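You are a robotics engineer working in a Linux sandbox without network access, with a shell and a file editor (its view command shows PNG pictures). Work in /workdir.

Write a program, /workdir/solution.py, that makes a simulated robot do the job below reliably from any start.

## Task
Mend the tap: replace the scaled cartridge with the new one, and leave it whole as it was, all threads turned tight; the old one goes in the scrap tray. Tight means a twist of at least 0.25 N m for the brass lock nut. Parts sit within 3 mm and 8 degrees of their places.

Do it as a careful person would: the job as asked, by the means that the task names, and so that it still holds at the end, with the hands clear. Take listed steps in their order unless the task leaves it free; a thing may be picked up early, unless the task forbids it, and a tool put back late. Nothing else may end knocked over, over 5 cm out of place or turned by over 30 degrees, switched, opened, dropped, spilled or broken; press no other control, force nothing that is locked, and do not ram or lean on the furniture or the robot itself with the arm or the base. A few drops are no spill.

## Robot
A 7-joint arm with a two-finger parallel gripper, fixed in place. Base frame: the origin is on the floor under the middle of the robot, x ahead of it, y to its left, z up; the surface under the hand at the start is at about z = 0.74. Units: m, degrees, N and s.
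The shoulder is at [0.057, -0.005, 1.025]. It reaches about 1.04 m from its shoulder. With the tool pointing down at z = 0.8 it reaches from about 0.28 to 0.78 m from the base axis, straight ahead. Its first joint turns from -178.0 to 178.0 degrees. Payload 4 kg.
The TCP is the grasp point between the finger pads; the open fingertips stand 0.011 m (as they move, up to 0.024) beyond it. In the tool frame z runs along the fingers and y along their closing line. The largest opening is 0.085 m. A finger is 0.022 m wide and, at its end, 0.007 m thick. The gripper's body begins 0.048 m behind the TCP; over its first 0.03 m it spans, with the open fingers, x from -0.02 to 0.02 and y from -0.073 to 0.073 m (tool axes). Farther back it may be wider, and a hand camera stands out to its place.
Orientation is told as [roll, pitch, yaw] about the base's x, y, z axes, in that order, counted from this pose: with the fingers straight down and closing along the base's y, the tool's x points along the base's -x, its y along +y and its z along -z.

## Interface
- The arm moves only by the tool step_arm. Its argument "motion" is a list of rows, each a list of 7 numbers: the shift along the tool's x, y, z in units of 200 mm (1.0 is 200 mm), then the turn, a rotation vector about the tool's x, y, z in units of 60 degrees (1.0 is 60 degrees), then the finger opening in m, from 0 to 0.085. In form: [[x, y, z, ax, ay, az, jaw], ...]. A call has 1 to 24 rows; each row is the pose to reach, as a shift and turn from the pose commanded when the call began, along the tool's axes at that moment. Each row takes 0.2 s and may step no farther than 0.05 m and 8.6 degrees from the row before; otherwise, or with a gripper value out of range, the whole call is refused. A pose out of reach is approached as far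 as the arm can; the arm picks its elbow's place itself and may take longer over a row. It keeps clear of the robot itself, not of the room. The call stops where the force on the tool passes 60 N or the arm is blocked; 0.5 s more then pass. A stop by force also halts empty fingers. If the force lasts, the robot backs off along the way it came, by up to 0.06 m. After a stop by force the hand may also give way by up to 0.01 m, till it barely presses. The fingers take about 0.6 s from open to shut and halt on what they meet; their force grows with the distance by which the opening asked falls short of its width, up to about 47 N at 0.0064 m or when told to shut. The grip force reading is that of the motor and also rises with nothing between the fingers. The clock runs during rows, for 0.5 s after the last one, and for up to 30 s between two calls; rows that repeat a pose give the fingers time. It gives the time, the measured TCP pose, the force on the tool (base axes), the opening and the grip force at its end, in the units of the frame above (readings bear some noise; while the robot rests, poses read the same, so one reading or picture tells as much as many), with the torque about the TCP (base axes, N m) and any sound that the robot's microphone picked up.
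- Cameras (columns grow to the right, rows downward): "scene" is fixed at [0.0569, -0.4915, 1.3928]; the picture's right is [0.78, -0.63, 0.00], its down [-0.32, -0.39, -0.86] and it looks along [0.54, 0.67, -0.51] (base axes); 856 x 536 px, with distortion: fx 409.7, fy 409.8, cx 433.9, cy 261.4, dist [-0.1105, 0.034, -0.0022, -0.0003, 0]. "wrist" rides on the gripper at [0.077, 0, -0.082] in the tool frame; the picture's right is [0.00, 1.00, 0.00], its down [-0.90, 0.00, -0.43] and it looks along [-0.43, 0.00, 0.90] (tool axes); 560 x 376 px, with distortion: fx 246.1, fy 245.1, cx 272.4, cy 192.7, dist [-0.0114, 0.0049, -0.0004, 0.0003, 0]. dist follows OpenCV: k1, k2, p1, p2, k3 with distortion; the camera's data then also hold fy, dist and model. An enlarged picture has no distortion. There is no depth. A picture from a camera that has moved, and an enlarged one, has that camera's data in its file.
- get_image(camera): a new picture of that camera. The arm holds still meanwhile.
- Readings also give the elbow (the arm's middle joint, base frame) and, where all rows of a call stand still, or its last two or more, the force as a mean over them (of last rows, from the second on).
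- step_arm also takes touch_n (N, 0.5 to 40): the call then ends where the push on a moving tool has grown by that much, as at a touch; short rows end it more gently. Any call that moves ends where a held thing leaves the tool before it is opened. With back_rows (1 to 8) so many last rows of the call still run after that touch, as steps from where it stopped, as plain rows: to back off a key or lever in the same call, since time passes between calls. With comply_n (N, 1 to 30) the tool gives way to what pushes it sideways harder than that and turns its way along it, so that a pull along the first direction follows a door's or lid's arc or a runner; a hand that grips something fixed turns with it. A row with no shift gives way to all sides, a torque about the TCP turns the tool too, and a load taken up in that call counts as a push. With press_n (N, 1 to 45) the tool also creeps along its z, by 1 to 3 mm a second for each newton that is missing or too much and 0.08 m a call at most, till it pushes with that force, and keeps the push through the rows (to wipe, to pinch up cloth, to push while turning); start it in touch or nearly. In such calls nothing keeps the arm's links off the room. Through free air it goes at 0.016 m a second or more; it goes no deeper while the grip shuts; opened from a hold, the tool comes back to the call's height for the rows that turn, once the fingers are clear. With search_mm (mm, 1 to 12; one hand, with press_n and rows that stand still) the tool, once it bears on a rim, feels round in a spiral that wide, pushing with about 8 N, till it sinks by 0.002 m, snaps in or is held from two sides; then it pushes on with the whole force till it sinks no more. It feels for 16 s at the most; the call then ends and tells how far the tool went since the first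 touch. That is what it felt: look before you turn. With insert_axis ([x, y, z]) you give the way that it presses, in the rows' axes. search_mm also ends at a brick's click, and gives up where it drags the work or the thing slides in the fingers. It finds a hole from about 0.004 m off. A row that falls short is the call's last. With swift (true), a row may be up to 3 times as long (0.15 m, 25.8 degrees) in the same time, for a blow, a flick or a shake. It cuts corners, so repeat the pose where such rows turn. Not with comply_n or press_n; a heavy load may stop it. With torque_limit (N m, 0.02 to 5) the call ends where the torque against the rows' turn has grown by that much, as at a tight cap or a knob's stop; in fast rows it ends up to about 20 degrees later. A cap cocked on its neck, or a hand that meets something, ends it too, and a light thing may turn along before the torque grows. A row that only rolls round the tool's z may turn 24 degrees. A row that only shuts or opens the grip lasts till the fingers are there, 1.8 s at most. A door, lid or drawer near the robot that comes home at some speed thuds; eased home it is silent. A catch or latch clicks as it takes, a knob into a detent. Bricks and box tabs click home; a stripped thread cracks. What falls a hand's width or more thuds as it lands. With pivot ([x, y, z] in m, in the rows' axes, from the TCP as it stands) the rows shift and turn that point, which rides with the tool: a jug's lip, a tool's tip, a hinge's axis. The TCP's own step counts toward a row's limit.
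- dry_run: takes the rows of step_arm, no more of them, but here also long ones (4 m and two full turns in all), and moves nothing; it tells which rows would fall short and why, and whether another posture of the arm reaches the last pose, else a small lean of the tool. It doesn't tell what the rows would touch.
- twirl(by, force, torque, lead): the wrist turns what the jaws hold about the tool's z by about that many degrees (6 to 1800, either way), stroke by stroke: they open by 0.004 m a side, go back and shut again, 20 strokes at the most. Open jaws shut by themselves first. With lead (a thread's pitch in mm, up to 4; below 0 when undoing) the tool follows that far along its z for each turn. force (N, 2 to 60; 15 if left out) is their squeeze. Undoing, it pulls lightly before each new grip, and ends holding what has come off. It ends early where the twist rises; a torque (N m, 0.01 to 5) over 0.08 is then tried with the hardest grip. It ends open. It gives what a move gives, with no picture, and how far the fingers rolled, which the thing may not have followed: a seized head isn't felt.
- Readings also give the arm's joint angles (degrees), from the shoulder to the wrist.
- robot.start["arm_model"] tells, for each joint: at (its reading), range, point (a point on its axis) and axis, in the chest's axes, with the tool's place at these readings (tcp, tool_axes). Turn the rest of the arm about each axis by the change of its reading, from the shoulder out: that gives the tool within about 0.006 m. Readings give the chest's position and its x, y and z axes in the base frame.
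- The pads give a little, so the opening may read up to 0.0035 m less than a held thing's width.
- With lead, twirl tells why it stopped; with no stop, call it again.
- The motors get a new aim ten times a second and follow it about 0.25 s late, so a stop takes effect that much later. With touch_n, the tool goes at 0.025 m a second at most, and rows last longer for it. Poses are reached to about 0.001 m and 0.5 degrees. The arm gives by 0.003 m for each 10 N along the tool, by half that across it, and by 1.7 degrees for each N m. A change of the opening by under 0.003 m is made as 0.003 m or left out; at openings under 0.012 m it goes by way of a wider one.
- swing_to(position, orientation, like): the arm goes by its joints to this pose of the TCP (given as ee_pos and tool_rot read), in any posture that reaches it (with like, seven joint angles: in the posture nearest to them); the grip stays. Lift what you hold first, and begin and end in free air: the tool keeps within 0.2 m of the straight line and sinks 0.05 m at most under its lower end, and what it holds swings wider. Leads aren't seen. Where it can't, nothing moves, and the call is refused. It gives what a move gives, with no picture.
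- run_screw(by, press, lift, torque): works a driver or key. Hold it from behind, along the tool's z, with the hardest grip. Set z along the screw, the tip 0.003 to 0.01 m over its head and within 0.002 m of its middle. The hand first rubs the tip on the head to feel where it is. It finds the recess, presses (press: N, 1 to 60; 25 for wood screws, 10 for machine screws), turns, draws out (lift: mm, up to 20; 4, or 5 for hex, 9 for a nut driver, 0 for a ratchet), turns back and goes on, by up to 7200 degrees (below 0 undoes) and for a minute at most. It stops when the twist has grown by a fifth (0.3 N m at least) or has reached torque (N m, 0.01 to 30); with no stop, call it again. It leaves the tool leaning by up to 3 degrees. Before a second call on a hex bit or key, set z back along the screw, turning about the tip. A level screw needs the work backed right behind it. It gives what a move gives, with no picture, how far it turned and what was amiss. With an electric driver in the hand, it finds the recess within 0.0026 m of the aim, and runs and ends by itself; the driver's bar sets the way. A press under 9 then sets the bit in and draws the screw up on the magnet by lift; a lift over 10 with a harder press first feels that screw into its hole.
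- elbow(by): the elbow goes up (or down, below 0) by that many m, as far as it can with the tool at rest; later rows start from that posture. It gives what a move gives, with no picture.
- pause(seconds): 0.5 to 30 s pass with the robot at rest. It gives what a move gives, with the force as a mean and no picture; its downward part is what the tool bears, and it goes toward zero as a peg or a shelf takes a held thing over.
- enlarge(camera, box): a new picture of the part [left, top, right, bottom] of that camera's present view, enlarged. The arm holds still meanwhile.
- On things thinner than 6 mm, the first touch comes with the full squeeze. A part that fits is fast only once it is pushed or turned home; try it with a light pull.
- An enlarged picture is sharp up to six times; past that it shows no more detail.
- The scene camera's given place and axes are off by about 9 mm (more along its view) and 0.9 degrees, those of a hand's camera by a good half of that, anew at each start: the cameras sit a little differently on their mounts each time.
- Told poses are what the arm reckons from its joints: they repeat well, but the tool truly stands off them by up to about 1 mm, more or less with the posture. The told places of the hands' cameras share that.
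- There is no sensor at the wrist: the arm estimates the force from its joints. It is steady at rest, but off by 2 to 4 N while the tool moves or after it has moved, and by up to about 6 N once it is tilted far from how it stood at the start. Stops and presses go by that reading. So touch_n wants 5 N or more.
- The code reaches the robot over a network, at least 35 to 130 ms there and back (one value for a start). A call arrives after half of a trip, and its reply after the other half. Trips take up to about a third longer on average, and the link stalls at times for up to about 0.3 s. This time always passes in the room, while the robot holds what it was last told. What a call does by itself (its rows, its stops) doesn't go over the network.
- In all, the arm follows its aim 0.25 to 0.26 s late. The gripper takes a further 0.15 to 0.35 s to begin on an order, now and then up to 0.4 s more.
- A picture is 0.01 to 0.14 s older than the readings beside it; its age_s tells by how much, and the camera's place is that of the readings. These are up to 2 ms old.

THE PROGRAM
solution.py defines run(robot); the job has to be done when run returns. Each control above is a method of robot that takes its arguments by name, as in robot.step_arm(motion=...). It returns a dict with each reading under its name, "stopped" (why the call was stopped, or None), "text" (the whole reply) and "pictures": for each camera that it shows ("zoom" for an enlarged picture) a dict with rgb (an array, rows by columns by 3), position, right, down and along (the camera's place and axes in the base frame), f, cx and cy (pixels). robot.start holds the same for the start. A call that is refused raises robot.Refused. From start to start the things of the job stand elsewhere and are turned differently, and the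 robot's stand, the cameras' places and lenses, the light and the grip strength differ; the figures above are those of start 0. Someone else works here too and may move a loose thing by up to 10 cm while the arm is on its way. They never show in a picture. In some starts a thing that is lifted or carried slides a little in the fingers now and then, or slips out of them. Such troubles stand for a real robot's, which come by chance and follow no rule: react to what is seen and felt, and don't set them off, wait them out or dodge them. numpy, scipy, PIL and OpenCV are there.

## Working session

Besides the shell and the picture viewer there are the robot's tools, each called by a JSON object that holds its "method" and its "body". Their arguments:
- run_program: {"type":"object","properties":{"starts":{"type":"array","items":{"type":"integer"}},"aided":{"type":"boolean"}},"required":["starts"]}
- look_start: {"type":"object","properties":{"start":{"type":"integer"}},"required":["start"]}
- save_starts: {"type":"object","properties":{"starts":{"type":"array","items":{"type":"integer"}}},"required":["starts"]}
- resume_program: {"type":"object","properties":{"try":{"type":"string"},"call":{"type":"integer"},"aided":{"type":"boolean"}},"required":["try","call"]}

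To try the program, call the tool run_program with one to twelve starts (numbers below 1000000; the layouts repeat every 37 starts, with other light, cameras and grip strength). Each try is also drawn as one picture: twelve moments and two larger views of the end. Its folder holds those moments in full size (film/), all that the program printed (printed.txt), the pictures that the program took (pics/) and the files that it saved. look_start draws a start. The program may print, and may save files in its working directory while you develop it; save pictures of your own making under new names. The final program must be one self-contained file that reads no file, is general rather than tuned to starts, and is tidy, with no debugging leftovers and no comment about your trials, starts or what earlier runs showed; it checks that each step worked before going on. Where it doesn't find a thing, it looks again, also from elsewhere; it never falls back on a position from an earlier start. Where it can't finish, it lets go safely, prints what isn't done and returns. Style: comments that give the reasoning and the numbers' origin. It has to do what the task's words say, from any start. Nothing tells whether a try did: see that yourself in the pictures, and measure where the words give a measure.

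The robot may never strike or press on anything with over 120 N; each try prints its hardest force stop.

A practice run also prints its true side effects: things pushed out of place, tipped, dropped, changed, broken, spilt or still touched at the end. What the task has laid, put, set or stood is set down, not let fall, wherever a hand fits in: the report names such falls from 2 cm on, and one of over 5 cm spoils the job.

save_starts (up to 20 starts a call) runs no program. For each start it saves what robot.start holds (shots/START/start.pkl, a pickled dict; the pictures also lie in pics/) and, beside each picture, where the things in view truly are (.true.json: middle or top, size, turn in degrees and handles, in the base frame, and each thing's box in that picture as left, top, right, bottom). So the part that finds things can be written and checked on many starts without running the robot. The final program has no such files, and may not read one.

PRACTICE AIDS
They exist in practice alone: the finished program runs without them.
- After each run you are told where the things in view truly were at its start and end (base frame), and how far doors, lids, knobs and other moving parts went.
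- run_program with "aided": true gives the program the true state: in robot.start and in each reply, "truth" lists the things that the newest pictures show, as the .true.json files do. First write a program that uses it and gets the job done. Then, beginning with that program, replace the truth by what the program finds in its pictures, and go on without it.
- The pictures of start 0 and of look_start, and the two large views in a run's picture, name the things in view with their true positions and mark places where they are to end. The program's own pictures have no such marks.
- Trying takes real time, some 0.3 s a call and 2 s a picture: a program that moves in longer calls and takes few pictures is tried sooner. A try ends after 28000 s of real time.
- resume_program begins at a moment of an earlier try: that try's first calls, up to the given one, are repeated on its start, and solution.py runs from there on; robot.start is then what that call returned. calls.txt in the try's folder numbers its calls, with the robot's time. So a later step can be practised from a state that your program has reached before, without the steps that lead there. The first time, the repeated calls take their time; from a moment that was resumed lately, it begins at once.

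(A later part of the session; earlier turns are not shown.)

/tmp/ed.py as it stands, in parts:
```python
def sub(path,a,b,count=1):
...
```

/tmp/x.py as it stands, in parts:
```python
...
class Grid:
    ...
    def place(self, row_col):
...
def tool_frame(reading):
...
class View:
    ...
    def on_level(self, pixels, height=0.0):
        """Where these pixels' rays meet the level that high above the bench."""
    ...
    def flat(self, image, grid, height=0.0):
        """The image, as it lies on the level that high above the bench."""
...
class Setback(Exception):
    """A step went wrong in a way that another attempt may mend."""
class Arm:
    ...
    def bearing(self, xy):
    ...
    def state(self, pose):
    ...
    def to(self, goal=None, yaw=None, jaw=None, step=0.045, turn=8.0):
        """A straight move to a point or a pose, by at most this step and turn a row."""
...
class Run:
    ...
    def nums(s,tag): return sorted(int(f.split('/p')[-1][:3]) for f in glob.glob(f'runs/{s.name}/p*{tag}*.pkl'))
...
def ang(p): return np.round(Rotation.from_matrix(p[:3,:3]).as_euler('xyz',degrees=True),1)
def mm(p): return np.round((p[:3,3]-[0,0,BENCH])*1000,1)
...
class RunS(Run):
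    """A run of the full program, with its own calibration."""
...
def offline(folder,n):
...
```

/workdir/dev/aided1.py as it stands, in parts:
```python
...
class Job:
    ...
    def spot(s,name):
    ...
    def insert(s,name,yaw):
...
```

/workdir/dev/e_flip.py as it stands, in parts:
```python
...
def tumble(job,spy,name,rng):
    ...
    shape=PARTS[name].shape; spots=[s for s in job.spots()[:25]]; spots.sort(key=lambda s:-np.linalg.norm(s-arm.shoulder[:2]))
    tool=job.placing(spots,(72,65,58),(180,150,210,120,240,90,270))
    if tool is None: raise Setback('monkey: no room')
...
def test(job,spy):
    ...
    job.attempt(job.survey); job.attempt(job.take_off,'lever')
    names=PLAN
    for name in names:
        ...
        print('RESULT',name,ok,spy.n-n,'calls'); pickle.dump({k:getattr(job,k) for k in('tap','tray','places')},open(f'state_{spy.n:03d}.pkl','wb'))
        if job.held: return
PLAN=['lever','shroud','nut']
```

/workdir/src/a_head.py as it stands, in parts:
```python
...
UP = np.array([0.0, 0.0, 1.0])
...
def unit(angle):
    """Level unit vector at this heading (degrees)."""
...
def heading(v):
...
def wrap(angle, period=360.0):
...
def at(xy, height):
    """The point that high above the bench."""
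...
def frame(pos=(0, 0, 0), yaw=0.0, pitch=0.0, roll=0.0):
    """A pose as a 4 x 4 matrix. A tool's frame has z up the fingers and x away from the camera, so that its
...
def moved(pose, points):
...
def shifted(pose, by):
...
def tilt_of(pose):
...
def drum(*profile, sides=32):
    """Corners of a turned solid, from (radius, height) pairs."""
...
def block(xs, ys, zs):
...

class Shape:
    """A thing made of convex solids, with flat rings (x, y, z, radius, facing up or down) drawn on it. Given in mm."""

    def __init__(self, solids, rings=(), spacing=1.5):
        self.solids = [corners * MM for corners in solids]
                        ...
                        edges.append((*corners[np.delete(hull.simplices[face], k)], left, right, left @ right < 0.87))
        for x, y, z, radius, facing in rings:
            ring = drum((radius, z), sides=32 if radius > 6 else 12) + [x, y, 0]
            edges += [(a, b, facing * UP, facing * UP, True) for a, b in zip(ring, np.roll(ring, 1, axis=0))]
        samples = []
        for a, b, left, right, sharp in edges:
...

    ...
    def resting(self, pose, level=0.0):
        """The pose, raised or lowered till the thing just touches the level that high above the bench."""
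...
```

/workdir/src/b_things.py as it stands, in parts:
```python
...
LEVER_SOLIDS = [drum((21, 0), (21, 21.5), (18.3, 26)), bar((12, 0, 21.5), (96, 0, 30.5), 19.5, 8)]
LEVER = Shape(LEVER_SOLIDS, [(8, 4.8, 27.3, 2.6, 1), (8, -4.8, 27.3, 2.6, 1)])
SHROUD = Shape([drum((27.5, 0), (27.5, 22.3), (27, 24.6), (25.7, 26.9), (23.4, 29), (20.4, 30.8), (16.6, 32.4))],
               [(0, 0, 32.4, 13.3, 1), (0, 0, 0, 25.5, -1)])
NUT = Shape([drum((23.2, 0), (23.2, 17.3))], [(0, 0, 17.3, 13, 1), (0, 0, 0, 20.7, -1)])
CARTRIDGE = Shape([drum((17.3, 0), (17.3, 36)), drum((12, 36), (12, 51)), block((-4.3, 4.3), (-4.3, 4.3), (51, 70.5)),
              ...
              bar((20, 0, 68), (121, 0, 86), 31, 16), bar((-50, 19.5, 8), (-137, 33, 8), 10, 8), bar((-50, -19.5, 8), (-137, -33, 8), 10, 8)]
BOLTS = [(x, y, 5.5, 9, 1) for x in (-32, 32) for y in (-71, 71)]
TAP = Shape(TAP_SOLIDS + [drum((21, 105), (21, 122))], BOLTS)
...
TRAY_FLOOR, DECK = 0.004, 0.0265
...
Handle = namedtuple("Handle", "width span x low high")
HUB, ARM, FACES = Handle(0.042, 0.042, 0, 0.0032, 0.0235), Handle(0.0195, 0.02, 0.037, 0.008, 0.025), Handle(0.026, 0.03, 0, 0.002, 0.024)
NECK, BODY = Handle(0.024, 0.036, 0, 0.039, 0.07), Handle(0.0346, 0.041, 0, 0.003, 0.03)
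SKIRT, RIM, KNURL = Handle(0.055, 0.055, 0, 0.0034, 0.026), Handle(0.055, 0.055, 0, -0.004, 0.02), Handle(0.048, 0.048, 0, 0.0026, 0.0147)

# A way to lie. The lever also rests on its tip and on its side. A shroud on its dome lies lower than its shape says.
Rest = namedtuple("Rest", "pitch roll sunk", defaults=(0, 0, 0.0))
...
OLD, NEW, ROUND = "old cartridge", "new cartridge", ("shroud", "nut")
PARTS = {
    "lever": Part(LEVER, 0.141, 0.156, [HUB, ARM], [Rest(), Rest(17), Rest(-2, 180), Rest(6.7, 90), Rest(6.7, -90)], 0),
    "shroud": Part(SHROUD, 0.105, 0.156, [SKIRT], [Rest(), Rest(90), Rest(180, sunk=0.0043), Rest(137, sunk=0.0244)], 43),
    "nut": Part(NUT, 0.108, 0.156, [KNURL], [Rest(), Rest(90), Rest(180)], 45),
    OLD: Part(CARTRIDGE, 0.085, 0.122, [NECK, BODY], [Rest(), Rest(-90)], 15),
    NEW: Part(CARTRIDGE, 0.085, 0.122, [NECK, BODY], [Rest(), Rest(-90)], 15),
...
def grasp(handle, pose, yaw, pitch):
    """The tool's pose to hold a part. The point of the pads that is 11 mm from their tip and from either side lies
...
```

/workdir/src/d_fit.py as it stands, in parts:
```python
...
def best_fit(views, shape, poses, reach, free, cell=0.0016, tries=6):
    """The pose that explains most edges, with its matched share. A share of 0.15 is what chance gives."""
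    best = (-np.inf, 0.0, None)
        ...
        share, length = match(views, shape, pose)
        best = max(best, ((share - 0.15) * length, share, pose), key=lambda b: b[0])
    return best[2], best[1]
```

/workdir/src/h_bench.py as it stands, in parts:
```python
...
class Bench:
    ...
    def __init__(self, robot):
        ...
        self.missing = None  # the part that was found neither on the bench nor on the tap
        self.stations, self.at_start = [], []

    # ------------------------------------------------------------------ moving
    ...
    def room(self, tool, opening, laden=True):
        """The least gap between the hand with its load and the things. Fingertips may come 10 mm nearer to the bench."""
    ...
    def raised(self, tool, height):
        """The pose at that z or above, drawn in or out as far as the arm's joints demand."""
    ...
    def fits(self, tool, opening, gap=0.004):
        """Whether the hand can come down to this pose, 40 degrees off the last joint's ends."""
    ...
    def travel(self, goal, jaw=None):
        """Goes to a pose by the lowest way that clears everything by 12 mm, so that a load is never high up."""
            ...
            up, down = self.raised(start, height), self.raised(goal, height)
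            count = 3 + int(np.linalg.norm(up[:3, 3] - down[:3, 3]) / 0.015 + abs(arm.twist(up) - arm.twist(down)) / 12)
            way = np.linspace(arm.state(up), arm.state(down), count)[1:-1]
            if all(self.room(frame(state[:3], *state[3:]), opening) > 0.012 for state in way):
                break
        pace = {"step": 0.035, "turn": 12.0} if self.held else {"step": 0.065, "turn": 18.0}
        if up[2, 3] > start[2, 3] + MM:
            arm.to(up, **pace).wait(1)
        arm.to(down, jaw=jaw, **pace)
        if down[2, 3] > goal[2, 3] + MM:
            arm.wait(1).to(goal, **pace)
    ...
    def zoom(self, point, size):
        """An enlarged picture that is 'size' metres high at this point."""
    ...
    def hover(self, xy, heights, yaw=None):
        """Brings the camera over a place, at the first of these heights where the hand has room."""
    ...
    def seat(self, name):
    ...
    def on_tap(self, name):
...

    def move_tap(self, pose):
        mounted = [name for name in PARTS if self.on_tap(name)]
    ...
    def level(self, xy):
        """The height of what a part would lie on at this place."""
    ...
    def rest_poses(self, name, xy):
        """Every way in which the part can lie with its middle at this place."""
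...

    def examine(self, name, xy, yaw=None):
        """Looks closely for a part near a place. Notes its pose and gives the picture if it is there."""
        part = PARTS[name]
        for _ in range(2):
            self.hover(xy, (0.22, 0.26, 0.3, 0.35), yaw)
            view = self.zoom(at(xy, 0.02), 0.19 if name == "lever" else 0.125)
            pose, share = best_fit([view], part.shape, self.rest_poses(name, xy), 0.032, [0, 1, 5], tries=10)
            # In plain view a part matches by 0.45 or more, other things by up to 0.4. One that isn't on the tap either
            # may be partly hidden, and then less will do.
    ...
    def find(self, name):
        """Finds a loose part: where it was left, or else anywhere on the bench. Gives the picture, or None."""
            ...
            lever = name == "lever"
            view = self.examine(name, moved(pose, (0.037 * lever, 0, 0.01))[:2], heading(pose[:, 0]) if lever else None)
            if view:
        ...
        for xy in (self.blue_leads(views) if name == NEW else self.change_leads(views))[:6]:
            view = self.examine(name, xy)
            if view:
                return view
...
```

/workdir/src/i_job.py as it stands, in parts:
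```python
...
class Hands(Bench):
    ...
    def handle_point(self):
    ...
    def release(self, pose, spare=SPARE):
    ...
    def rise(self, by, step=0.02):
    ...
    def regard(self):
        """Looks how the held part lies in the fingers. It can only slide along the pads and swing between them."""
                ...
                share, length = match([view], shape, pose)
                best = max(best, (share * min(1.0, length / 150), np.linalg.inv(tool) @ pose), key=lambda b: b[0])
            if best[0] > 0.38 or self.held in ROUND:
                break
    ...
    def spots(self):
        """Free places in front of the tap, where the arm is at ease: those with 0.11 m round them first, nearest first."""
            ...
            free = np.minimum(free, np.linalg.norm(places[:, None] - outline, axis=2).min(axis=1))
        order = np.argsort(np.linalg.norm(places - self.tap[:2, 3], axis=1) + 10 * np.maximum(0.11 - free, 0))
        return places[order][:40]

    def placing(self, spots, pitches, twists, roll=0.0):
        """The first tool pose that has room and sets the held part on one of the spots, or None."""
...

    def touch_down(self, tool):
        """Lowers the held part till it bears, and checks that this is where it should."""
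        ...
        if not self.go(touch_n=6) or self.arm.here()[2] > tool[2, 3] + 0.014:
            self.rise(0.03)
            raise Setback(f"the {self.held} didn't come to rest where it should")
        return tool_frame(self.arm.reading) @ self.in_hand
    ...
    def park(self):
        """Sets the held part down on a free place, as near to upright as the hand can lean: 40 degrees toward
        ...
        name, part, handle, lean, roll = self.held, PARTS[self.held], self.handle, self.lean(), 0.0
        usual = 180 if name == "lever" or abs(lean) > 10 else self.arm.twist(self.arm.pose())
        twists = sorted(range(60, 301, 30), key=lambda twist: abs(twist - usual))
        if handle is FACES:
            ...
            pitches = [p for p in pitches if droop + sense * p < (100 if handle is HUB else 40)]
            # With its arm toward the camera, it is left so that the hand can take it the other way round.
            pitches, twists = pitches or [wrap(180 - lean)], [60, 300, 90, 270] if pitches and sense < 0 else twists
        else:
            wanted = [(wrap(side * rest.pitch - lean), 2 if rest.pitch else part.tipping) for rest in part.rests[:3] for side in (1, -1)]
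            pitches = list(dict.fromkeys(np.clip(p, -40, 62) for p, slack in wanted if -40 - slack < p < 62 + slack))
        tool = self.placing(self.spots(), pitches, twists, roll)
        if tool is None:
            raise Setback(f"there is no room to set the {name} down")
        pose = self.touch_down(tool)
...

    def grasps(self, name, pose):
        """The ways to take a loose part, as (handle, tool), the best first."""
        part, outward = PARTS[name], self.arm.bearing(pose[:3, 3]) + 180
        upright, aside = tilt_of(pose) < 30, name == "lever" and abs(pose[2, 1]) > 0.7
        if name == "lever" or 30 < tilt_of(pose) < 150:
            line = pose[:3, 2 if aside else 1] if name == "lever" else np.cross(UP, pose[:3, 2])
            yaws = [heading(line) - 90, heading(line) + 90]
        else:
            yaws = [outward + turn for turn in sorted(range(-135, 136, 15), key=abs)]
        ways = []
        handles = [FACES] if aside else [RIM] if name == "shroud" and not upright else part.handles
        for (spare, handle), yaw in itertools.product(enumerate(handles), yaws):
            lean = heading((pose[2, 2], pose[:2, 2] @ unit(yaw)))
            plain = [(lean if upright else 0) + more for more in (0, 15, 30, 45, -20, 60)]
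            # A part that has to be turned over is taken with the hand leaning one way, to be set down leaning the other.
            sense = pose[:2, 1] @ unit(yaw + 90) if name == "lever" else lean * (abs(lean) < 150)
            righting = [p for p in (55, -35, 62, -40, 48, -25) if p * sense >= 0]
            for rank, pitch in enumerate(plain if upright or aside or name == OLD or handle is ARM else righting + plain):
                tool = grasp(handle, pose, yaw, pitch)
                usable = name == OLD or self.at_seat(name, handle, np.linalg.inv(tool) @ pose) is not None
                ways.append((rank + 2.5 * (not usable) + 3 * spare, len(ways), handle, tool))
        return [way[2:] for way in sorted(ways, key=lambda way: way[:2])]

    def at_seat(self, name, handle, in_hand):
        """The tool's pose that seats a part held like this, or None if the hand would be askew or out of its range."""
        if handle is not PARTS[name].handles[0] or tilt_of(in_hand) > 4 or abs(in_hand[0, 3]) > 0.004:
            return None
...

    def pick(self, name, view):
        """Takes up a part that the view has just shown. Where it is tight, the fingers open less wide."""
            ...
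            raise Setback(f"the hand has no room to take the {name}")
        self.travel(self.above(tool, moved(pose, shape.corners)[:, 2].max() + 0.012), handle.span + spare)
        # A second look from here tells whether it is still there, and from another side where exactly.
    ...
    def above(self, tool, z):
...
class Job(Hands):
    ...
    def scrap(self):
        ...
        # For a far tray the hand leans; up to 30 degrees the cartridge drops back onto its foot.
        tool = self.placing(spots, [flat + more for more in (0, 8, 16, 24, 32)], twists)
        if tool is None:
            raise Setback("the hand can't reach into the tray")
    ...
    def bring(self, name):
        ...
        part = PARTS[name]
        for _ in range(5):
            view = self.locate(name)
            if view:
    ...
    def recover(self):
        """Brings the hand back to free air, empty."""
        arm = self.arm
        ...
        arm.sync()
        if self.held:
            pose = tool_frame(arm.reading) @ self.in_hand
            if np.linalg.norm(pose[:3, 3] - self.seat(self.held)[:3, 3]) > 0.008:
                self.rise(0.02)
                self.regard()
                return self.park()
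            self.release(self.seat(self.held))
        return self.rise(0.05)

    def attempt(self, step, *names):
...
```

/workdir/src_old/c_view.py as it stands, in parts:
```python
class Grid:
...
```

View /workdir/pics/a.png

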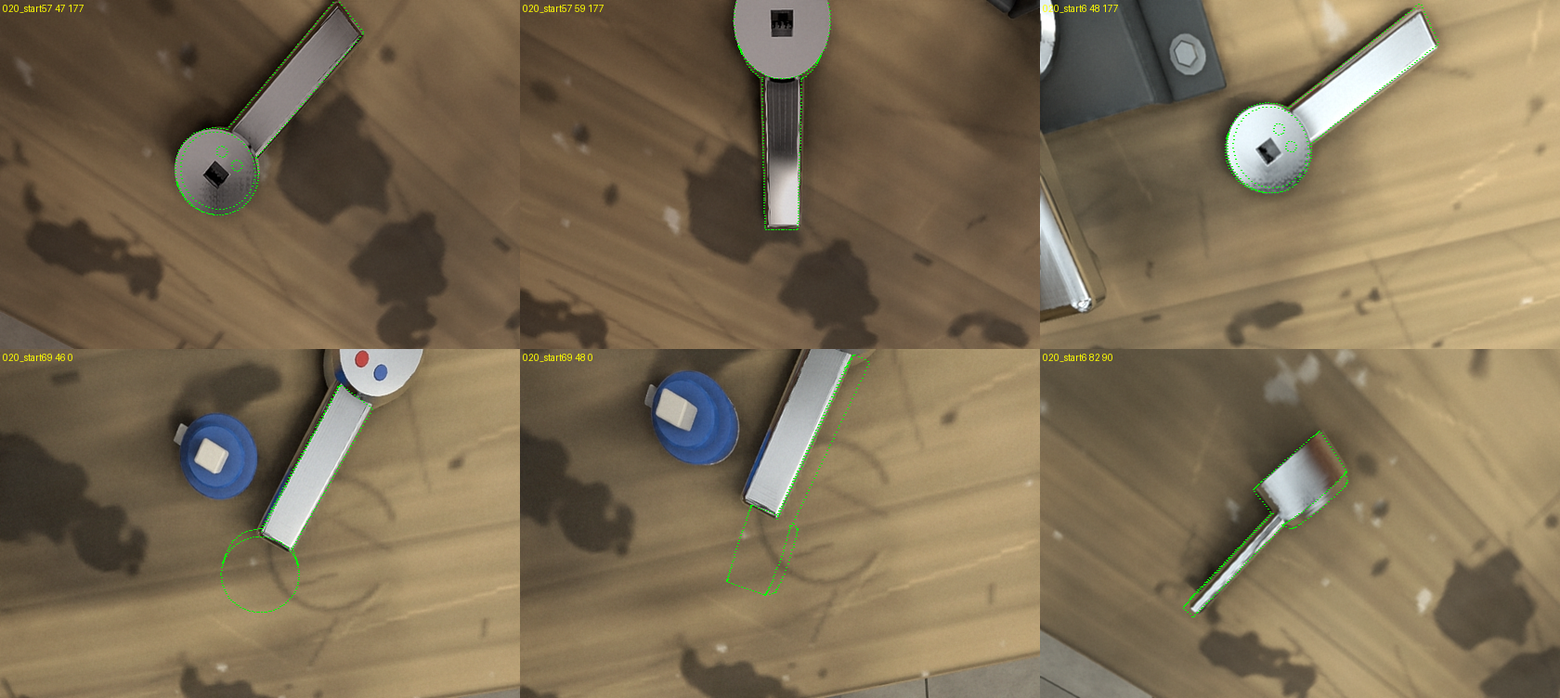

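```bash
cd /workdir && cat > /tmp/e.py <<'EOF'
import sys; sys.path.insert(0,'/workdir/dev')
from ed import sub
a='a_head.py'
sub(a,'''class Shape:
    """A thing made of convex solids, with flat rings (x, y, z, radius, facing up or down) drawn on it. Given in mm."""

    def __init__(self, solids, rings=(), spacing=1.5):''','''def ring(radius, z, x=0, y=0):
    return drum((radius, z), sides=32 if radius > 6 else 12) + [x, y, 0]


class Shape:
    """A thing made of convex solids, with level polygons drawn on it that show from above or below. Given in mm."""

    def __init__(self, solids, above=(), below=(), spacing=1.5):''')
sub(a,'''        for x, y, z, radius, facing in rings:
            ring = drum((radius, z), sides=32 if radius > 6 else 12) + [x, y, 0]
            edges += [(a, b, facing * UP, facing * UP, True) for a, b in zip(ring, np.roll(ring, 1, axis=0))]
''','''        for facing, marks in ((UP, above), (-UP, below)):
            edges += [(a, b, facing, facing, True) for mark in marks for a, b in zip(mark, np.roll(mark, 1, axis=0))]
''')
b='b_things.py'
sub(b,'[(8, 4.8, 27.3, 2.6, 1), (8, -4.8, 27.3, 2.6, 1)])','[ring(2.6, 27.3, 8, y) for y in (4.8, -4.8)], [block((-4.6, 4.6), (-4.6, 4.6), [0])[[0, 1, 3, 2]]])')
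sub(b,'[(0, 0, 32.4, 13.3, 1), (0, 0, 0, 25.5, -1)])','[ring(13.3, 32.4)], [ring(25.5, 0)])')
sub(b,'[(0, 0, 17.3, 13, 1), (0, 0, 0, 20.7, -1)])','[ring(13, 17.3)], [ring(20.7, 0)])')
sub(b,'[(x, y, 5.5, 9, 1) for x','[ring(9, 5.5, x, y) for x')
sub(b,'''HUB, ARM, FACES = Handle(0.042, 0.042, 0, 0.0032, 0.0235), Handle(0.0195, 0.02, 0.037, 0.008, 0.025), Handle(0.026, 0.03, 0, 0.002, 0.024)
''','''HUB, FACES = Handle(0.042, 0.042, 0, 0.0032, 0.0235), Handle(0.026, 0.03, 0, 0.002, 0.024)
ARM, TIP = Handle(0.022, 0.022, 0.037, 0.008, 0.025), Handle(0.022, 0.022, 0.08, 0.013, 0.028)
''')
sub(b,'[HUB, ARM], [Rest','[HUB, ARM, TIP], [Rest')
sub(b,'Rest(137, sunk=0.0244)]','Rest(137, sunk=0.0244), Rest(52, sunk=0.0244)]')
sub(b,'A shroud on its dome lies lower','A tumbled shroud lies lower')
d='d_fit.py'
sub(d,'''    """The pose that explains most edges, with its matched share. A share of 0.15 is what chance gives."""''','''    """The pose that explains most edges and is contradicted least, with its matched share. Chance gives 0.15."""''')
sub(d,'((share - 0.15) * length, share, pose)','(share ** 2 * length, share, pose)')
h='h_bench.py'
sub(h,'''            count = 3 + int(np.linalg.norm(up[:3, 3] - down[:3, 3]) / 0.015 + abs(arm.twist(up) - arm.twist(down)) / 12)
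            way = np.linspace(arm.state(up), arm.state(down), count)[1:-1]
            if all(self.room(frame(state[:3], *state[3:]), opening) > 0.012 for state in way):
                break
''','''            change = arm.state(down) - arm.state(up)
            count = 3 + int(max(np.linalg.norm(change[:3]) / 0.015, np.abs(change[3:]).sum() / 8))
            states = np.linspace(arm.state(up), arm.state(down), count)[1:-1]
            way = [self.raised(frame(state[:3], *state[3:]), height) for state in states]
            if all(self.room(tool, opening) > 0.012 for tool in way):
                break
''')
sub(h,'''        arm.to(down, jaw=jaw, **pace)
''','''        for tool in way[3::4] + [down]:
            arm.to(tool, jaw=jaw, **pace)
''')
sub(h,'''    def examine(self, name, xy, yaw=None):
        """Looks closely for a part near a place. Notes its pose and gives the picture if it is there."""
        part = PARTS[name]
        for _ in range(2):
            self.hover(xy, (0.22, 0.26, 0.3, 0.35), yaw)
            view = self.zoom(at(xy, 0.02), 0.19 if name == "lever" else 0.125)
            pose, share = best_fit([view], part.shape, self.rest_poses(name, xy), 0.032, [0, 1, 5], tries=10)
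''','''    def examine(self, name, xy, unsure, yaw=None):
        """Looks closely for a part whose middle is within 'unsure' of a place. If it is there, notes its pose and
        gives the picture."""
        part = PARTS[name]
        for reach in (unsure, 0.03):
            self.hover(xy, (0.22, 0.26, 0.3, 0.35), yaw)
            view = self.zoom(at(xy, 0.02), 2 * reach + (0.13 if name == "lever" else 0.065))
            pose, share = best_fit([view], part.shape, self.rest_poses(name, xy), reach, [0, 1, 5], tries=12)
''')
sub(h,'[:2], heading(pose[:, 0]) if lever else None)','[:2], 0.03, heading(pose[:, 0]) if lever else None)')
sub(h,'''            view = self.examine(name, xy)
''','''            view = self.examine(name, xy, 0.05 if name == "lever" else 0.035)
''')
sub(h,'''    def move_tap(self, pose):''','''    def loose(self):
        """The parts that lie on the bench, the tray apart."""
        return [name for name, pose in self.places.items() if not self.on_tap(name) and self.level(pose[:2, 3]) != TRAY_FLOOR]

    def move_tap(self, pose):''')
f='i_job.py'
sub(f,'''                best = max(best, (share * min(1.0, length / 150), np.linalg.inv(tool) @ pose), key=lambda b: b[0])
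''','''                # A shift along the line of sight hardly shows, so each cm of it has to earn 0.05.
                score = share * min(1.0, length / 150) - 5 * np.linalg.norm(moved(pose, self.handle_point()) - was)
                best = max(best, (score, np.linalg.inv(tool) @ pose), key=lambda b: b[0])
''')
s=open('/workdir/src/i_job.py').read()
i=s.index('    def placing('); j=s.index('    def touch_down(')
s=s[:i]+'''    def placings(self, spots, pitches, twists, roll=0.0):
        """Yields the tool poses that have room and set the held part on one of the spots, each with its spot."""
        name, shape = self.held, PARTS[self.held].shape
        for pitch, xy, twist in itertools.product(pitches, spots, twists):
            pose = frame((0, 0, 0), self.arm.bearing(xy) + twist, pitch, roll) @ self.in_hand
            corners = moved(pose, shape.corners)
            middle = (corners.min(axis=0) + corners.max(axis=0))[:2] / 2
            if name == "lever" and pose[2, 0] < -0.35:
                # It lands on its tip, which will be 60 mm from its middle once it lies flat.
                middle = corners[corners[:, 2].argmin(), :2] - 0.06 * unit(heading(pose[:, 1]) - 90)
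            tool = shape.resting(shifted(pose, at(xy - middle, 0)), self.level(xy)) @ np.linalg.inv(self.in_hand)
            if self.room(tool, self.handle.width) > 0.004 and self.fits(tool, self.handle.span + (0.004 if roll else self.SPARE)):
                yield tool, xy

    def handy(self, tool, xy):
        """Whether the held part, once set down like this, can be taken again by a grasp that gets on with it."""
        name, pose = self.held, tool @ self.in_hand
        if tilt_of(pose) < (105 if name == "lever" else 50):
            yaw = heading(pose[:, 1]) - 90
            pose = frame(at(xy - 0.037 * (name == "lever") * unit(yaw), 0), yaw)
        self.places[name] = pose
        found = any(gains and self.fits(tool, handle.span + self.SPARE, 0.008) for handle, tool, gains in self.grasps(name, pose))
        del self.places[name]
        return found

'''+s[j:]
i=s.index('    def grasps('); j=s.index('    def at_seat(')
s=s[:i]+'''    def grasps(self, name, pose):
        """The ways to take a loose part, the best first, as (handle, tool, gains). A grasp gains if the part can be
        seated with it or turned toward upright; the others only serve to move it into the open."""
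        part, outward = PARTS[name], self.arm.bearing(pose[:3, 3]) + 180
        upright, aside = tilt_of(pose) < 30, name == "lever" and abs(pose[2, 1]) > 0.7
        if name == "lever" or 30 < tilt_of(pose) < 150:
            line = pose[:3, 2 if aside else 1] if name == "lever" else np.cross(UP, pose[:3, 2])
            yaws = [heading(line) - 90, heading(line) + 90]
        else:
            yaws = [outward + turn for turn in sorted(range(-135, 136, 15), key=abs)]
        ways = []
        handles = [FACES] if aside else [RIM] if name == "shroud" and not upright else part.handles
        for (order, handle), yaw in itertools.product(enumerate(handles), yaws):
            lean = heading((pose[2, 2], pose[:2, 2] @ unit(yaw)))
            plain = [(lean if upright else 0) + more for more in (0, 15, 30, 45, -20, 60)]
            # A part that has to be turned over is taken with the hand leaning one way, to be set down leaning the other.
            sense = pose[:2, 1] @ unit(yaw + 90) if name == "lever" else lean * (abs(lean) < 150)
            turns = not (upright or aside or name == OLD or handle.x)
            righting = [p for p in (55, -35, 50, -30, 60, -40) if turns and p * sense >= 0]
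            for rank, pitch in enumerate(righting + plain):
                tool = grasp(handle, pose, yaw, pitch)
                gains = rank < len(righting) or name == OLD or aside or self.at_seat(name, handle, np.linalg.inv(tool) @ pose) is not None
                ways.append(((not gains, rank + 3 * order), handle, tool, gains))
        return [way[1:] for way in sorted(ways, key=lambda way: way[0])]

'''+s[j:]
i=s.index('    def pick('); j=s.index('        self.travel(self.above(tool, moved(pose, shape.corners)')
s=s[:i]+'''    def way_to(self, name):
        """The best grasp that has room, as (handle, tool, spare), or None. Where it is tight, the fingers open less wide."""
        ways = itertools.product(((self.SPARE, 0.006), (0.008, 0.002)), self.grasps(name, self.places[name]))
        return next(((handle, tool, spare) for (spare, gap), (handle, tool, _) in ways if self.fits(tool, handle.span + spare, gap)), None)

    def make_room(self, name):
        """Moves away a part that lies close to this one."""
        for other in self.loose():
            near = other != name and np.linalg.norm(self.places[other][:3, 3] - self.places[name][:3, 3]) < 0.14
            view = near and self.find(other)
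            if view and self.way_to(other):
                self.pick(other, view)
                self.regard()
                return self.park()
        return None

    def pick(self, name, view):
        """Takes up a part that the view has just shown."""
        shape, pose, way = PARTS[name].shape, self.places[name], self.way_to(name)
        if way is None:
            self.make_room(name)
            raise Setback(f"the hand had no room to take the {name}")
        handle, tool, spare = way
'''+s[j:]
open('/workdir/src/i_job.py','w').write(s)
sub(f,'''        usual = 180 if name == "lever" or abs(lean) > 10 else self.arm.twist(self.arm.pose())
''','''        usual = 180 if name == "lever" else self.arm.twist(self.arm.pose())
''')
sub(f,'''            # With its arm toward the camera, it is left so that the hand can take it the other way round.
            pitches, twists = pitches or [wrap(180 - lean)], [60, 300, 90, 270] if pitches and sense < 0 else twists
''','''            pitches = pitches or [wrap(180 - lean)]
''')
sub(f,'''        tool = self.placing(self.spots(), pitches, twists, roll)
        if tool is None:
''','''        tool = None
        for placing in itertools.islice(self.placings(self.spots(), pitches, twists, roll), 80):
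            if self.handy(*placing):
                tool = placing[0]
                break
            tool = placing[0] if tool is None else tool
        if tool is None:
''')
sub(f,'''        tool = self.placing(spots, [flat + more for more in (0, 8, 16, 24, 32)], twists)
''','''        tool, _ = next(self.placings(spots, [flat + more for more in (0, 8, 16, 24, 32)], twists), (None, None))
''')
sub(f,'''        for _ in range(5):
            view = self.locate(name)''','''        for _ in range(7):
            view = self.locate(name)''')
sub(f,'''        """Brings the hand back to free air, empty."""''','''        """Brings the hand back to free air, empty, and looks whether the loose parts are still where they were."""''')
sub(f,'''        if self.held:
            pose = tool_frame(arm.reading) @ self.in_hand
            if np.linalg.norm(pose[:3, 3] - self.seat(self.held)[:3, 3]) > 0.008:
                self.rise(0.02)
                self.regard()
                return self.park()
            self.release(self.seat(self.held))
        return self.rise(0.05)
''','''        if self.held and np.linalg.norm((tool_frame(arm.reading) @ self.in_hand - self.seat(self.held))[:3, 3]) < 0.008:
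            self.release(self.seat(self.held))
        self.rise(0.03 if self.held else 0.05)
        if self.held:
            self.regard()
            self.park()
        for name in self.loose() if self.inland else []:
            self.find(name)
''')
sub(f,'''            self.rise(0.03)
            raise Setback(f"the {self.held} didn't come''','''            self.unfit.append(tool[:2, 3])
            self.rise(0.03)
            raise Setback(f"the {self.held} didn't come''')
sub(f,'''        order = np.argsort(np.linalg.norm(places - self.tap''','''        for xy in self.unfit:
            free = np.minimum(free, np.linalg.norm(places - xy, axis=1))
        order = np.argsort(np.linalg.norm(places - self.tap''')
sub(h,'''        self.stations, self.at_start = [], []
''','''        self.unfit = []  # places where something was in the way of setting a part down
        self.stations, self.at_start = [], []
''')
EOF
python3 /tmp/e.py; sed -i 's/tool=job.placing(spots,(72,65,58),(180,150,210,120,240,90,270))/tool=next(job.placings(spots,(72,65,58),(120,240,90,270,150,210,180)),(None,))[0]/; s/for _ in range(5):/for _ in range(7):/; s/if job.held: return/if job.held or name not in job.places: return/' dev/e_flip.py; sed -i "s/PLAN=.*/PLAN=['lever','nut','shroud']/; s/    names=PLAN/    job.attempt(job.take_off,'shroud'); names=PLAN/" dev/e_flip.py; dev/mk.sh dev/main.py dev/e_flip.py
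cat > /tmp/t.py <<'EOF'
J=offline('020_start57',84); J.tap=J.tray=None
for run,lo,hi in (('020_start57',36,60),('020_start6',38,48),('020_start69',36,46),('020_start6',72,82),('020_start13',34,44)):
  R=RunS(run)
  for n in [n for n in R.nums('examine') if lo<=n<=hi]:
    v=R.view(n); T=[t for k,t in v.truth.items() if 'lever' in k]
    if not T: continue
    xy=v.on_level([[280,188]],0.02)[0]; t0=time.time()
    p,s=best_fit([v],LEVER,J.rest_poses('lever',xy),0.05,[0,1,5],tries=12); print(run,n,T[0]['tilt'],round(tilt_of(p)),round(s,2),round(time.time()-t0,1))
def trial(J,name,pose):
    for k in range(6):
        J.places[name]=pose; t0=time.time(); way=J.way_to(name)
        if not way: print('  no way'); return
        h,t,_=way; J.held,J.handle,J.in_hand=name,h,np.linalg.inv(t)@pose; del J.places[name]; J.arm.pos=t[:3,3]; J.arm.angles=J.arm.state(t)[3:]
        if J.at_seat(name,h,J.in_hand) is not None: print('  square after',k); J.held=None; return
        got=[]; J.touch_down=lambda tool:(got.append(tool),1/0)
        try: J.park()
        except ZeroDivisionError: pass
        pose=got[0]@J.in_hand; print('  take',h.width,round(ang(t)[1]),round(J.arm.twist(t)),'put',mm(got[0])[:2],round(ang(got[0])[1]),round(J.arm.twist(got[0])),'tilt',round(tilt_of(pose)),round(time.time()-t0,1),'s'); J.held=None
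        if tilt_of(pose)<(105 if name=='lever' else 50):
            yaw=heading(pose[:,1])-90; xy=pose[:2,3]-(0.09*unit(yaw) if name=='lever' and tilt_of(pose)>60 else 0); pose=frame(at(xy,0),yaw)
for run,n,name in (('020_start4',113,'lever'),('020_start4',276,'shroud'),('020_start4',366,'nut'),('020_start13',48,'lever'),('020_start13',349,'nut')):
    J=offline(run,n); print(run,name); trial(J,name,J.places[name])
EOF
dev/x.sh /tmp/t.py 2>&1 | grep -v -i -e gimbal -e '^  [a-z]* = ' -e 'return np.round'
```

```text
1656 solution.py
020_start57 47 177 178 0.67 2.6
020_start57 59 177 178 0.7 2.7
020_start6 48 177 178 0.67 2.9
020_start69 46 0 178 0.58 2.6
020_start6 82 90 90 0.54 2.5
020_start13 44 0 17 0.52 2.5
020_start4 lever
  take 0.042 -35 136 put [ -58.9 -533.2] 70 121 tilt 77 0.2 s
  square after 1
020_start4 shroud
  take 0.055 0 180 put [  16.2 -380.2] 0 121 tilt 90 0.2 s
  take 0.055 55 120 put [  25.7 -375.8] 55 120 tilt 90 3.2 s
  take 0.055 55 120 put [  25.7 -375.8] 55 120 tilt 90 2.9 s
  take 0.055 55 120 put [  25.7 -375.8] 55 120 tilt 90 2.9 s
  take 0.055 55 120 put [  25.7 -375.8] 55 120 tilt 90 2.8 s
  take 0.055 55 120 put [  25.7 -375.8] 55 120 tilt 90 2.8 s
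020_start4 nut
  take 0.048 55 134 put [ 221.6 -344.4] -35 92 tilt 90 0.1 s
  take 0.048 55 88 put [ 229.8 -340.1] -35 91 tilt 0 0.1 s
  square after 2
020_start13 lever
  take 0.022 15 301 put [ 607.3 -187.5] 15 123 tilt 0 0.3 s
  square after 1
020_start13 nut
  square after 0
```

```bash
cd /workdir && ls && ls src dev runs | head -120 && wc -l src/*
```

```text
__pycache__
dev
lib0.py
mont.py
pics
runs
shots
solution.py
src
src_old
start0
summ.py
t1.py
dev:
aided1.py
e1.py
e_flip.py
e_hit.py
e_pull.py
ed.py
fitshape.py
full.py
lg.sh
lib.py
log.py
main.py
mk.sh
pm.py
s2.sh
shapes0.py
sk.sh
survey.py
survey2.py
t_b2.py
t_b3.py
t_blue.py
t_cal.py
t_cal2.py
t_g.py
t_lv.py
t_sh.py
t_sh2.py
t_survey.py
v0.py
x.sh

runs:
002_start1
004_start0
005_start0
006_start0
007_start0
008_start0
009_start0
010_start11
010_start13
010_start24
010_start32
010_start4
010_start6
011_start13
011_start24
011_start4
011_start6
012_start6
013_start0
013_start11
013_start18
013_start20
013_start21
013_start23
013_start24
013_start27
013_start28
013_start32
013_start33
013_start4
014_start0
014_start24
014_start4
014_start6
015_start0
015_start24
015_start4
016_start0
016_start24
016_start4
017_start24
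017_start48
017_start55
017_start57
017_start58
017_start6
017_start65
017_start69
018_start24
019_start0
019_start48
019_start57
019_start58
019_start6
019_start69
020_start13
020_start4
020_start48
020_start57
020_start6
020_start69
021_start48

src:
a_head.py
b_things.py
c_view.py
d_fit.py
e_camera.py
f_colour.py
g_arm.py
h_bench.py
i_job.py
  128 src/a_head.py
   86 src/b_things.py
  117 src/c_view.py
   99 src/d_fit.py
   50 src/e_camera.py
   42 src/f_colour.py
  120 src/g_arm.py
  308 src/h_bench.py
  565 src/i_job.py
 1515 total
```

```bash
cd /workdir && cat src/a_head.py src/b_things.py
```

```text
import contextlib
import itertools
import re
from collections import namedtuple

import cv2
import numpy as np
from scipy.optimize import least_squares
from scipy.spatial import ConvexHull
from scipy.spatial.transform import Rotation

BENCH = 0.74
UP = np.array([0.0, 0.0, 1.0])
MM = 0.001


# ---------------------------------------------------------------------------------------------------- geometry

def unit(angle):
    """Level unit vector at this heading (degrees)."""
    return np.array([np.cos(np.radians(angle)), np.sin(np.radians(angle))])


def heading(v):
    return float(np.degrees(np.arctan2(v[1], v[0])))


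def wrap(angle, period=360.0):
    return (angle + period / 2) % period - period / 2


def at(xy, height):
    """The point that high above the bench."""
    return np.array([xy[0], xy[1], BENCH + height])


def frame(pos=(0, 0, 0), yaw=0.0, pitch=0.0, roll=0.0):
    """A pose as a 4 x 4 matrix. A tool's frame has z up the fingers and x away from the camera, so that its
    angles are those that the robot tells; a part's frame sits in the middle of its foot, with x to its arm or lug."""
    pose = np.eye(4)
    pose[:3, :3] = Rotation.from_euler("xyz", [roll, pitch, yaw], degrees=True).as_matrix()
    pose[:3, 3] = pos
    return pose


def moved(pose, points):
    return np.asarray(points, float) @ pose[:3, :3].T + pose[:3, 3]


def shifted(pose, by):
    return frame(by) @ pose


def tilt_of(pose):
    return float(np.degrees(np.arccos(np.clip(pose[2, 2], -1, 1))))


def drum(*profile, sides=32):
    """Corners of a turned solid, from (radius, height) pairs."""
    angles = np.linspace(0, 2 * np.pi, sides, endpoint=False)
    return np.concatenate([np.c_[r * np.cos(angles), r * np.sin(angles), np.full(sides, z)] for r, z in profile])


def block(xs, ys, zs):
    return np.array(list(itertools.product(xs, ys, zs)), float)


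def lattice(xs, ys, zs):
    """Points at most 14 mm apart that fill a box."""
    return block(*(np.linspace(low, high, 2 + int(abs(high - low) / 14)) for low, high in (xs, ys, zs)))


def ring(radius, z, x=0, y=0):
    return drum((radius, z), sides=32 if radius > 6 else 12) + [x, y, 0]


class Shape:
    """A thing made of convex solids, with level polygons drawn on it that show from above or below. Given in mm."""

    def __init__(self, solids, above=(), below=(), spacing=1.5):
        self.solids = [corners * MM for corners in solids]
        self.corners = np.concatenate(self.solids)
        self.planes, edges = [], []
        for corners in solids:
            hull = ConvexHull(corners)
            self.planes.append(np.unique(np.round(hull.equations, 5), axis=0) * [1, 1, 1, MM])
            for face, others in enumerate(hull.neighbors):
                for k, other in enumerate(others):
                    left, right = hull.equations[[face, other], :3]
                    if other > face and left @ right < 0.9999:
                        edges.append((*corners[np.delete(hull.simplices[face], k)], left, right, left @ right < 0.87))
        for facing, marks in ((UP, above), (-UP, below)):
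            edges += [(a, b, facing, facing, True) for mark in marks for a, b in zip(mark, np.roll(mark, 1, axis=0))]
        samples = []
        for a, b, left, right, sharp in edges:
            length = np.linalg.norm(b - a)
            count = max(1, round(length / spacing))
            samples += [np.r_[(a + (b - a) * (i + 0.5) / count) * MM, (b - a) / length, left, right, sharp, length / count]
                        for i in range(count)]
        self.samples = np.array(samples)
        self.filling = self.samples[::max(1, len(samples) // 300), :3]

    def outline(self, pose, eye):
        """Points on the creases and contours seen from the eye, their directions, and the mm that each stands for."""
        eye = moved(np.linalg.inv(pose), eye)
        rays = eye - self.samples[:, :3]
        left, right = (rays * self.samples[:, 6:9]).sum(axis=1) > 0, (rays * self.samples[:, 9:12]).sum(axis=1) > 0
        seen = self.samples[(left != right) | (left & (self.samples[:, 12] > 0))]
        for planes in self.planes:
            # A ray is blocked if it is inside all of a solid's planes at once; 0.5 mm keeps a solid off its own edges.
            near = seen[:, :3] @ planes[:, :3].T + planes[:, 3] + 0.5 * MM
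            far = planes[:, :3] @ eye + planes[:, 3] + 0.5 * MM
            cross = near / (near - far + 1e-12)
            enters = np.where(far < near, cross, 0.0).max(axis=1)
            leaves = np.where(far >= near, cross, 1.0).min(axis=1)
            seen = seen[enters >= leaves]
        return moved(pose, seen[:, :3]), seen[:, 3:6] @ pose[:3, :3].T, seen[:, 13]

    def resting(self, pose, level=0.0):
        """The pose, raised or lowered till the thing just touches the level that high above the bench."""
        return shifted(pose, (BENCH + level - moved(pose, self.corners)[:, 2].min()) * UP)

    def gap(self, pose, points):
        """How far each point stays off the thing, at least."""
        local = moved(np.linalg.inv(pose), points)
        return np.min([(local @ planes[:, :3].T + planes[:, 3]).max(axis=-1) for planes in self.planes], axis=0)


# ---------------------------------------------------------------------------------------------------- the things
# All sizes are in mm, measured by laying these outlines over enlarged pictures and by feeling with the fingers.

def bar(start, end, width, thick):
    """A bar whose top face runs from start to end, (x, y, z) each, mostly along x."""
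    return np.concatenate([block([0], (-width / 2, width / 2), (-thick, 0)) + point for point in (start, end)])


LEVER_SOLIDS = [drum((21, 0), (21, 21.5), (18.3, 26)), bar((12, 0, 21.5), (96, 0, 30.5), 19.5, 8)]
LEVER = Shape(LEVER_SOLIDS, [ring(2.6, 27.3, 8, y) for y in (4.8, -4.8)], [block((-4.6, 4.6), (-4.6, 4.6), [0])[[0, 1, 3, 2]]])
SHROUD = Shape([drum((27.5, 0), (27.5, 22.3), (27, 24.6), (25.7, 26.9), (23.4, 29), (20.4, 30.8), (16.6, 32.4))],
               [ring(13.3, 32.4)], [ring(25.5, 0)])
NUT = Shape([drum((23.2, 0), (23.2, 17.3))], [ring(13, 17.3)], [ring(20.7, 0)])
CARTRIDGE = Shape([drum((17.3, 0), (17.3, 36)), drum((12, 36), (12, 51)), block((-4.3, 4.3), (-4.3, 4.3), (51, 70.5)),
                   block((16.5, 20.6), (-4, 4), (27, 34))])

# The tap's frame lies on the bench under its axis, with x to the spout: plate, deck, body, spout and two hoses.
TAP_SOLIDS = [block((-50, 50), (-85, 85), (0, 2.5)), block((-50, 50), (-55, 55), (2.5, 26.5)), drum((27.5, 26.5), (27.5, 105)),
              bar((20, 0, 68), (121, 0, 86), 31, 16), bar((-50, 19.5, 8), (-137, 33, 8), 10, 8), bar((-50, -19.5, 8), (-137, -33, 8), 10, 8)]
BOLTS = [ring(9, 5.5, x, y) for x in (-32, 32) for y in (-71, 71)]
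TAP = Shape(TAP_SOLIDS + [drum((21, 105), (21, 122))], BOLTS)
WHOLE_TAP = Shape(TAP_SOLIDS + [drum((27.5, 105), (27.5, 123), (21, 137))] + [s + [0, 0, 141] for s in LEVER_SOLIDS], BOLTS)

TRAY = Shape([block((-65, 65), (side * 47, side * 50), (0, 30)) for side in (1, -1)]
             + [block((side * 62, side * 65), (-50, 50), (0, 30)) for side in (1, -1)])
TRAY_FLOOR, DECK = 0.004, 0.0265

# The leaflet leans back from its lower edge, which runs along y; the room behind it counts as taken.
LEAFLET = Shape([np.concatenate([block((-195, 0), (-215, 215), [0]), block((-195, -132), (-215, 215), [268])])], spacing=50)

PADS = Shape([block((-11, 11), (side * 42.5, side * 49.5), (-10.7, 26.8)) for side in (1, -1)])

# A place to grip, in m. width: between the pads; span: what they must open round; x: its place along the part's x;
# low, high: the stretch of the part's z that the fingertips may reach.
Handle = namedtuple("Handle", "width span x low high")
HUB, FACES = Handle(0.042, 0.042, 0, 0.0032, 0.0235), Handle(0.026, 0.03, 0, 0.002, 0.024)
ARM, TIP = Handle(0.022, 0.022, 0.037, 0.008, 0.025), Handle(0.022, 0.022, 0.08, 0.013, 0.028)
NECK, BODY = Handle(0.024, 0.036, 0, 0.039, 0.07), Handle(0.0346, 0.041, 0, 0.003, 0.03)
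SKIRT, RIM, KNURL = Handle(0.055, 0.055, 0, 0.0034, 0.026), Handle(0.055, 0.055, 0, -0.004, 0.02), Handle(0.048, 0.048, 0, 0.0026, 0.0147)

# A way to lie. The lever also rests on its tip and on its side. A tumbled shroud lies lower than its shape says.
Rest = namedtuple("Rest", "pitch roll sunk", defaults=(0, 0, 0.0))

# seat: its foot's height on the tap; entry: the height at which its foot is clear of the tap; handles: the one for
# the work first; tipping: from this tilt it safely falls back onto its foot (some 15 degrees short of the balance).
Part = namedtuple("Part", "shape seat entry handles rests tipping")
OLD, NEW, ROUND = "old cartridge", "new cartridge", ("shroud", "nut")
PARTS = {
    "lever": Part(LEVER, 0.141, 0.156, [HUB, ARM, TIP], [Rest(), Rest(17), Rest(-2, 180), Rest(6.7, 90), Rest(6.7, -90)], 0),
    "shroud": Part(SHROUD, 0.105, 0.156, [SKIRT], [Rest(), Rest(90), Rest(180, sunk=0.0043), Rest(137, sunk=0.0244), Rest(52, sunk=0.0244)], 43),
    "nut": Part(NUT, 0.108, 0.156, [KNURL], [Rest(), Rest(90), Rest(180)], 45),
    OLD: Part(CARTRIDGE, 0.085, 0.122, [NECK, BODY], [Rest(), Rest(-90)], 15),
    NEW: Part(CARTRIDGE, 0.085, 0.122, [NECK, BODY], [Rest(), Rest(-90)], 15),
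}

# The nut's thread: three turns of 1.5 mm. The task's 0.25 N m plus the 0.2 N m by which the torque reading may err.
THREAD, PITCH, TIGHT = 1080.0, 0.0015, 0.45


def reach_of_tips(opening):
    """How far the fingertips stand beyond the TCP: 11 mm open, 24 mm shut, on the arc of the finger links."""
    return 0.024 - 0.013 * (opening / 0.085) ** 2


def hand_points(opening):
    """Points that fill the fingers, knuckles, palm, camera and wrist, in the tool's frame."""
    pad, tip = opening / MM / 2, reach_of_tips(opening) / MM
    half = np.concatenate([lattice((-11, 11), (pad, pad + 7), (-tip, 37 - tip)), lattice((-14, 14), (pad + 7, pad + 24), (30 - tip, 48)),
                           lattice((-22, 22), (0, 64 + pad / 4), (48, 78)), lattice((-100, -55), (0, 26), (68, 110)),
                           lattice((-92, -50), (0, 48), (150, 195))])
    wrist = drum(*((45 + z / 30, z) for z in range(80, 360, 20)), sides=16)
    return np.concatenate([half, half * [1, -1, 1], wrist]) * MM


def grasp(handle, pose, yaw, pitch):
    """The tool's pose to hold a part. The point of the pads that is 11 mm from their tip and from either side lies
    on the handle's axis, as deep as their corners may go, and they stay 2 mm above the bench."""
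    tool = frame((0, 0, 0), yaw, pitch)
    along = tool[:3, 2] @ pose[:3, 2]
    corner = 0.011 * (abs(along) + np.sqrt(max(0.0, 1 - along ** 2)))
    height = handle.low + corner if along > -0.1 else handle.high - corner
    tool = shifted(tool, moved(pose, (handle.x, 0, height)) + tool[:3, 2] * (reach_of_tips(handle.width) - 0.011))
    tips = moved(tool, block((-0.011, 0.011), [0], [-reach_of_tips(handle.width)]))
    return shifted(tool, max(0.0, BENCH + 0.002 - tips[:, 2].min()) * UP)
```

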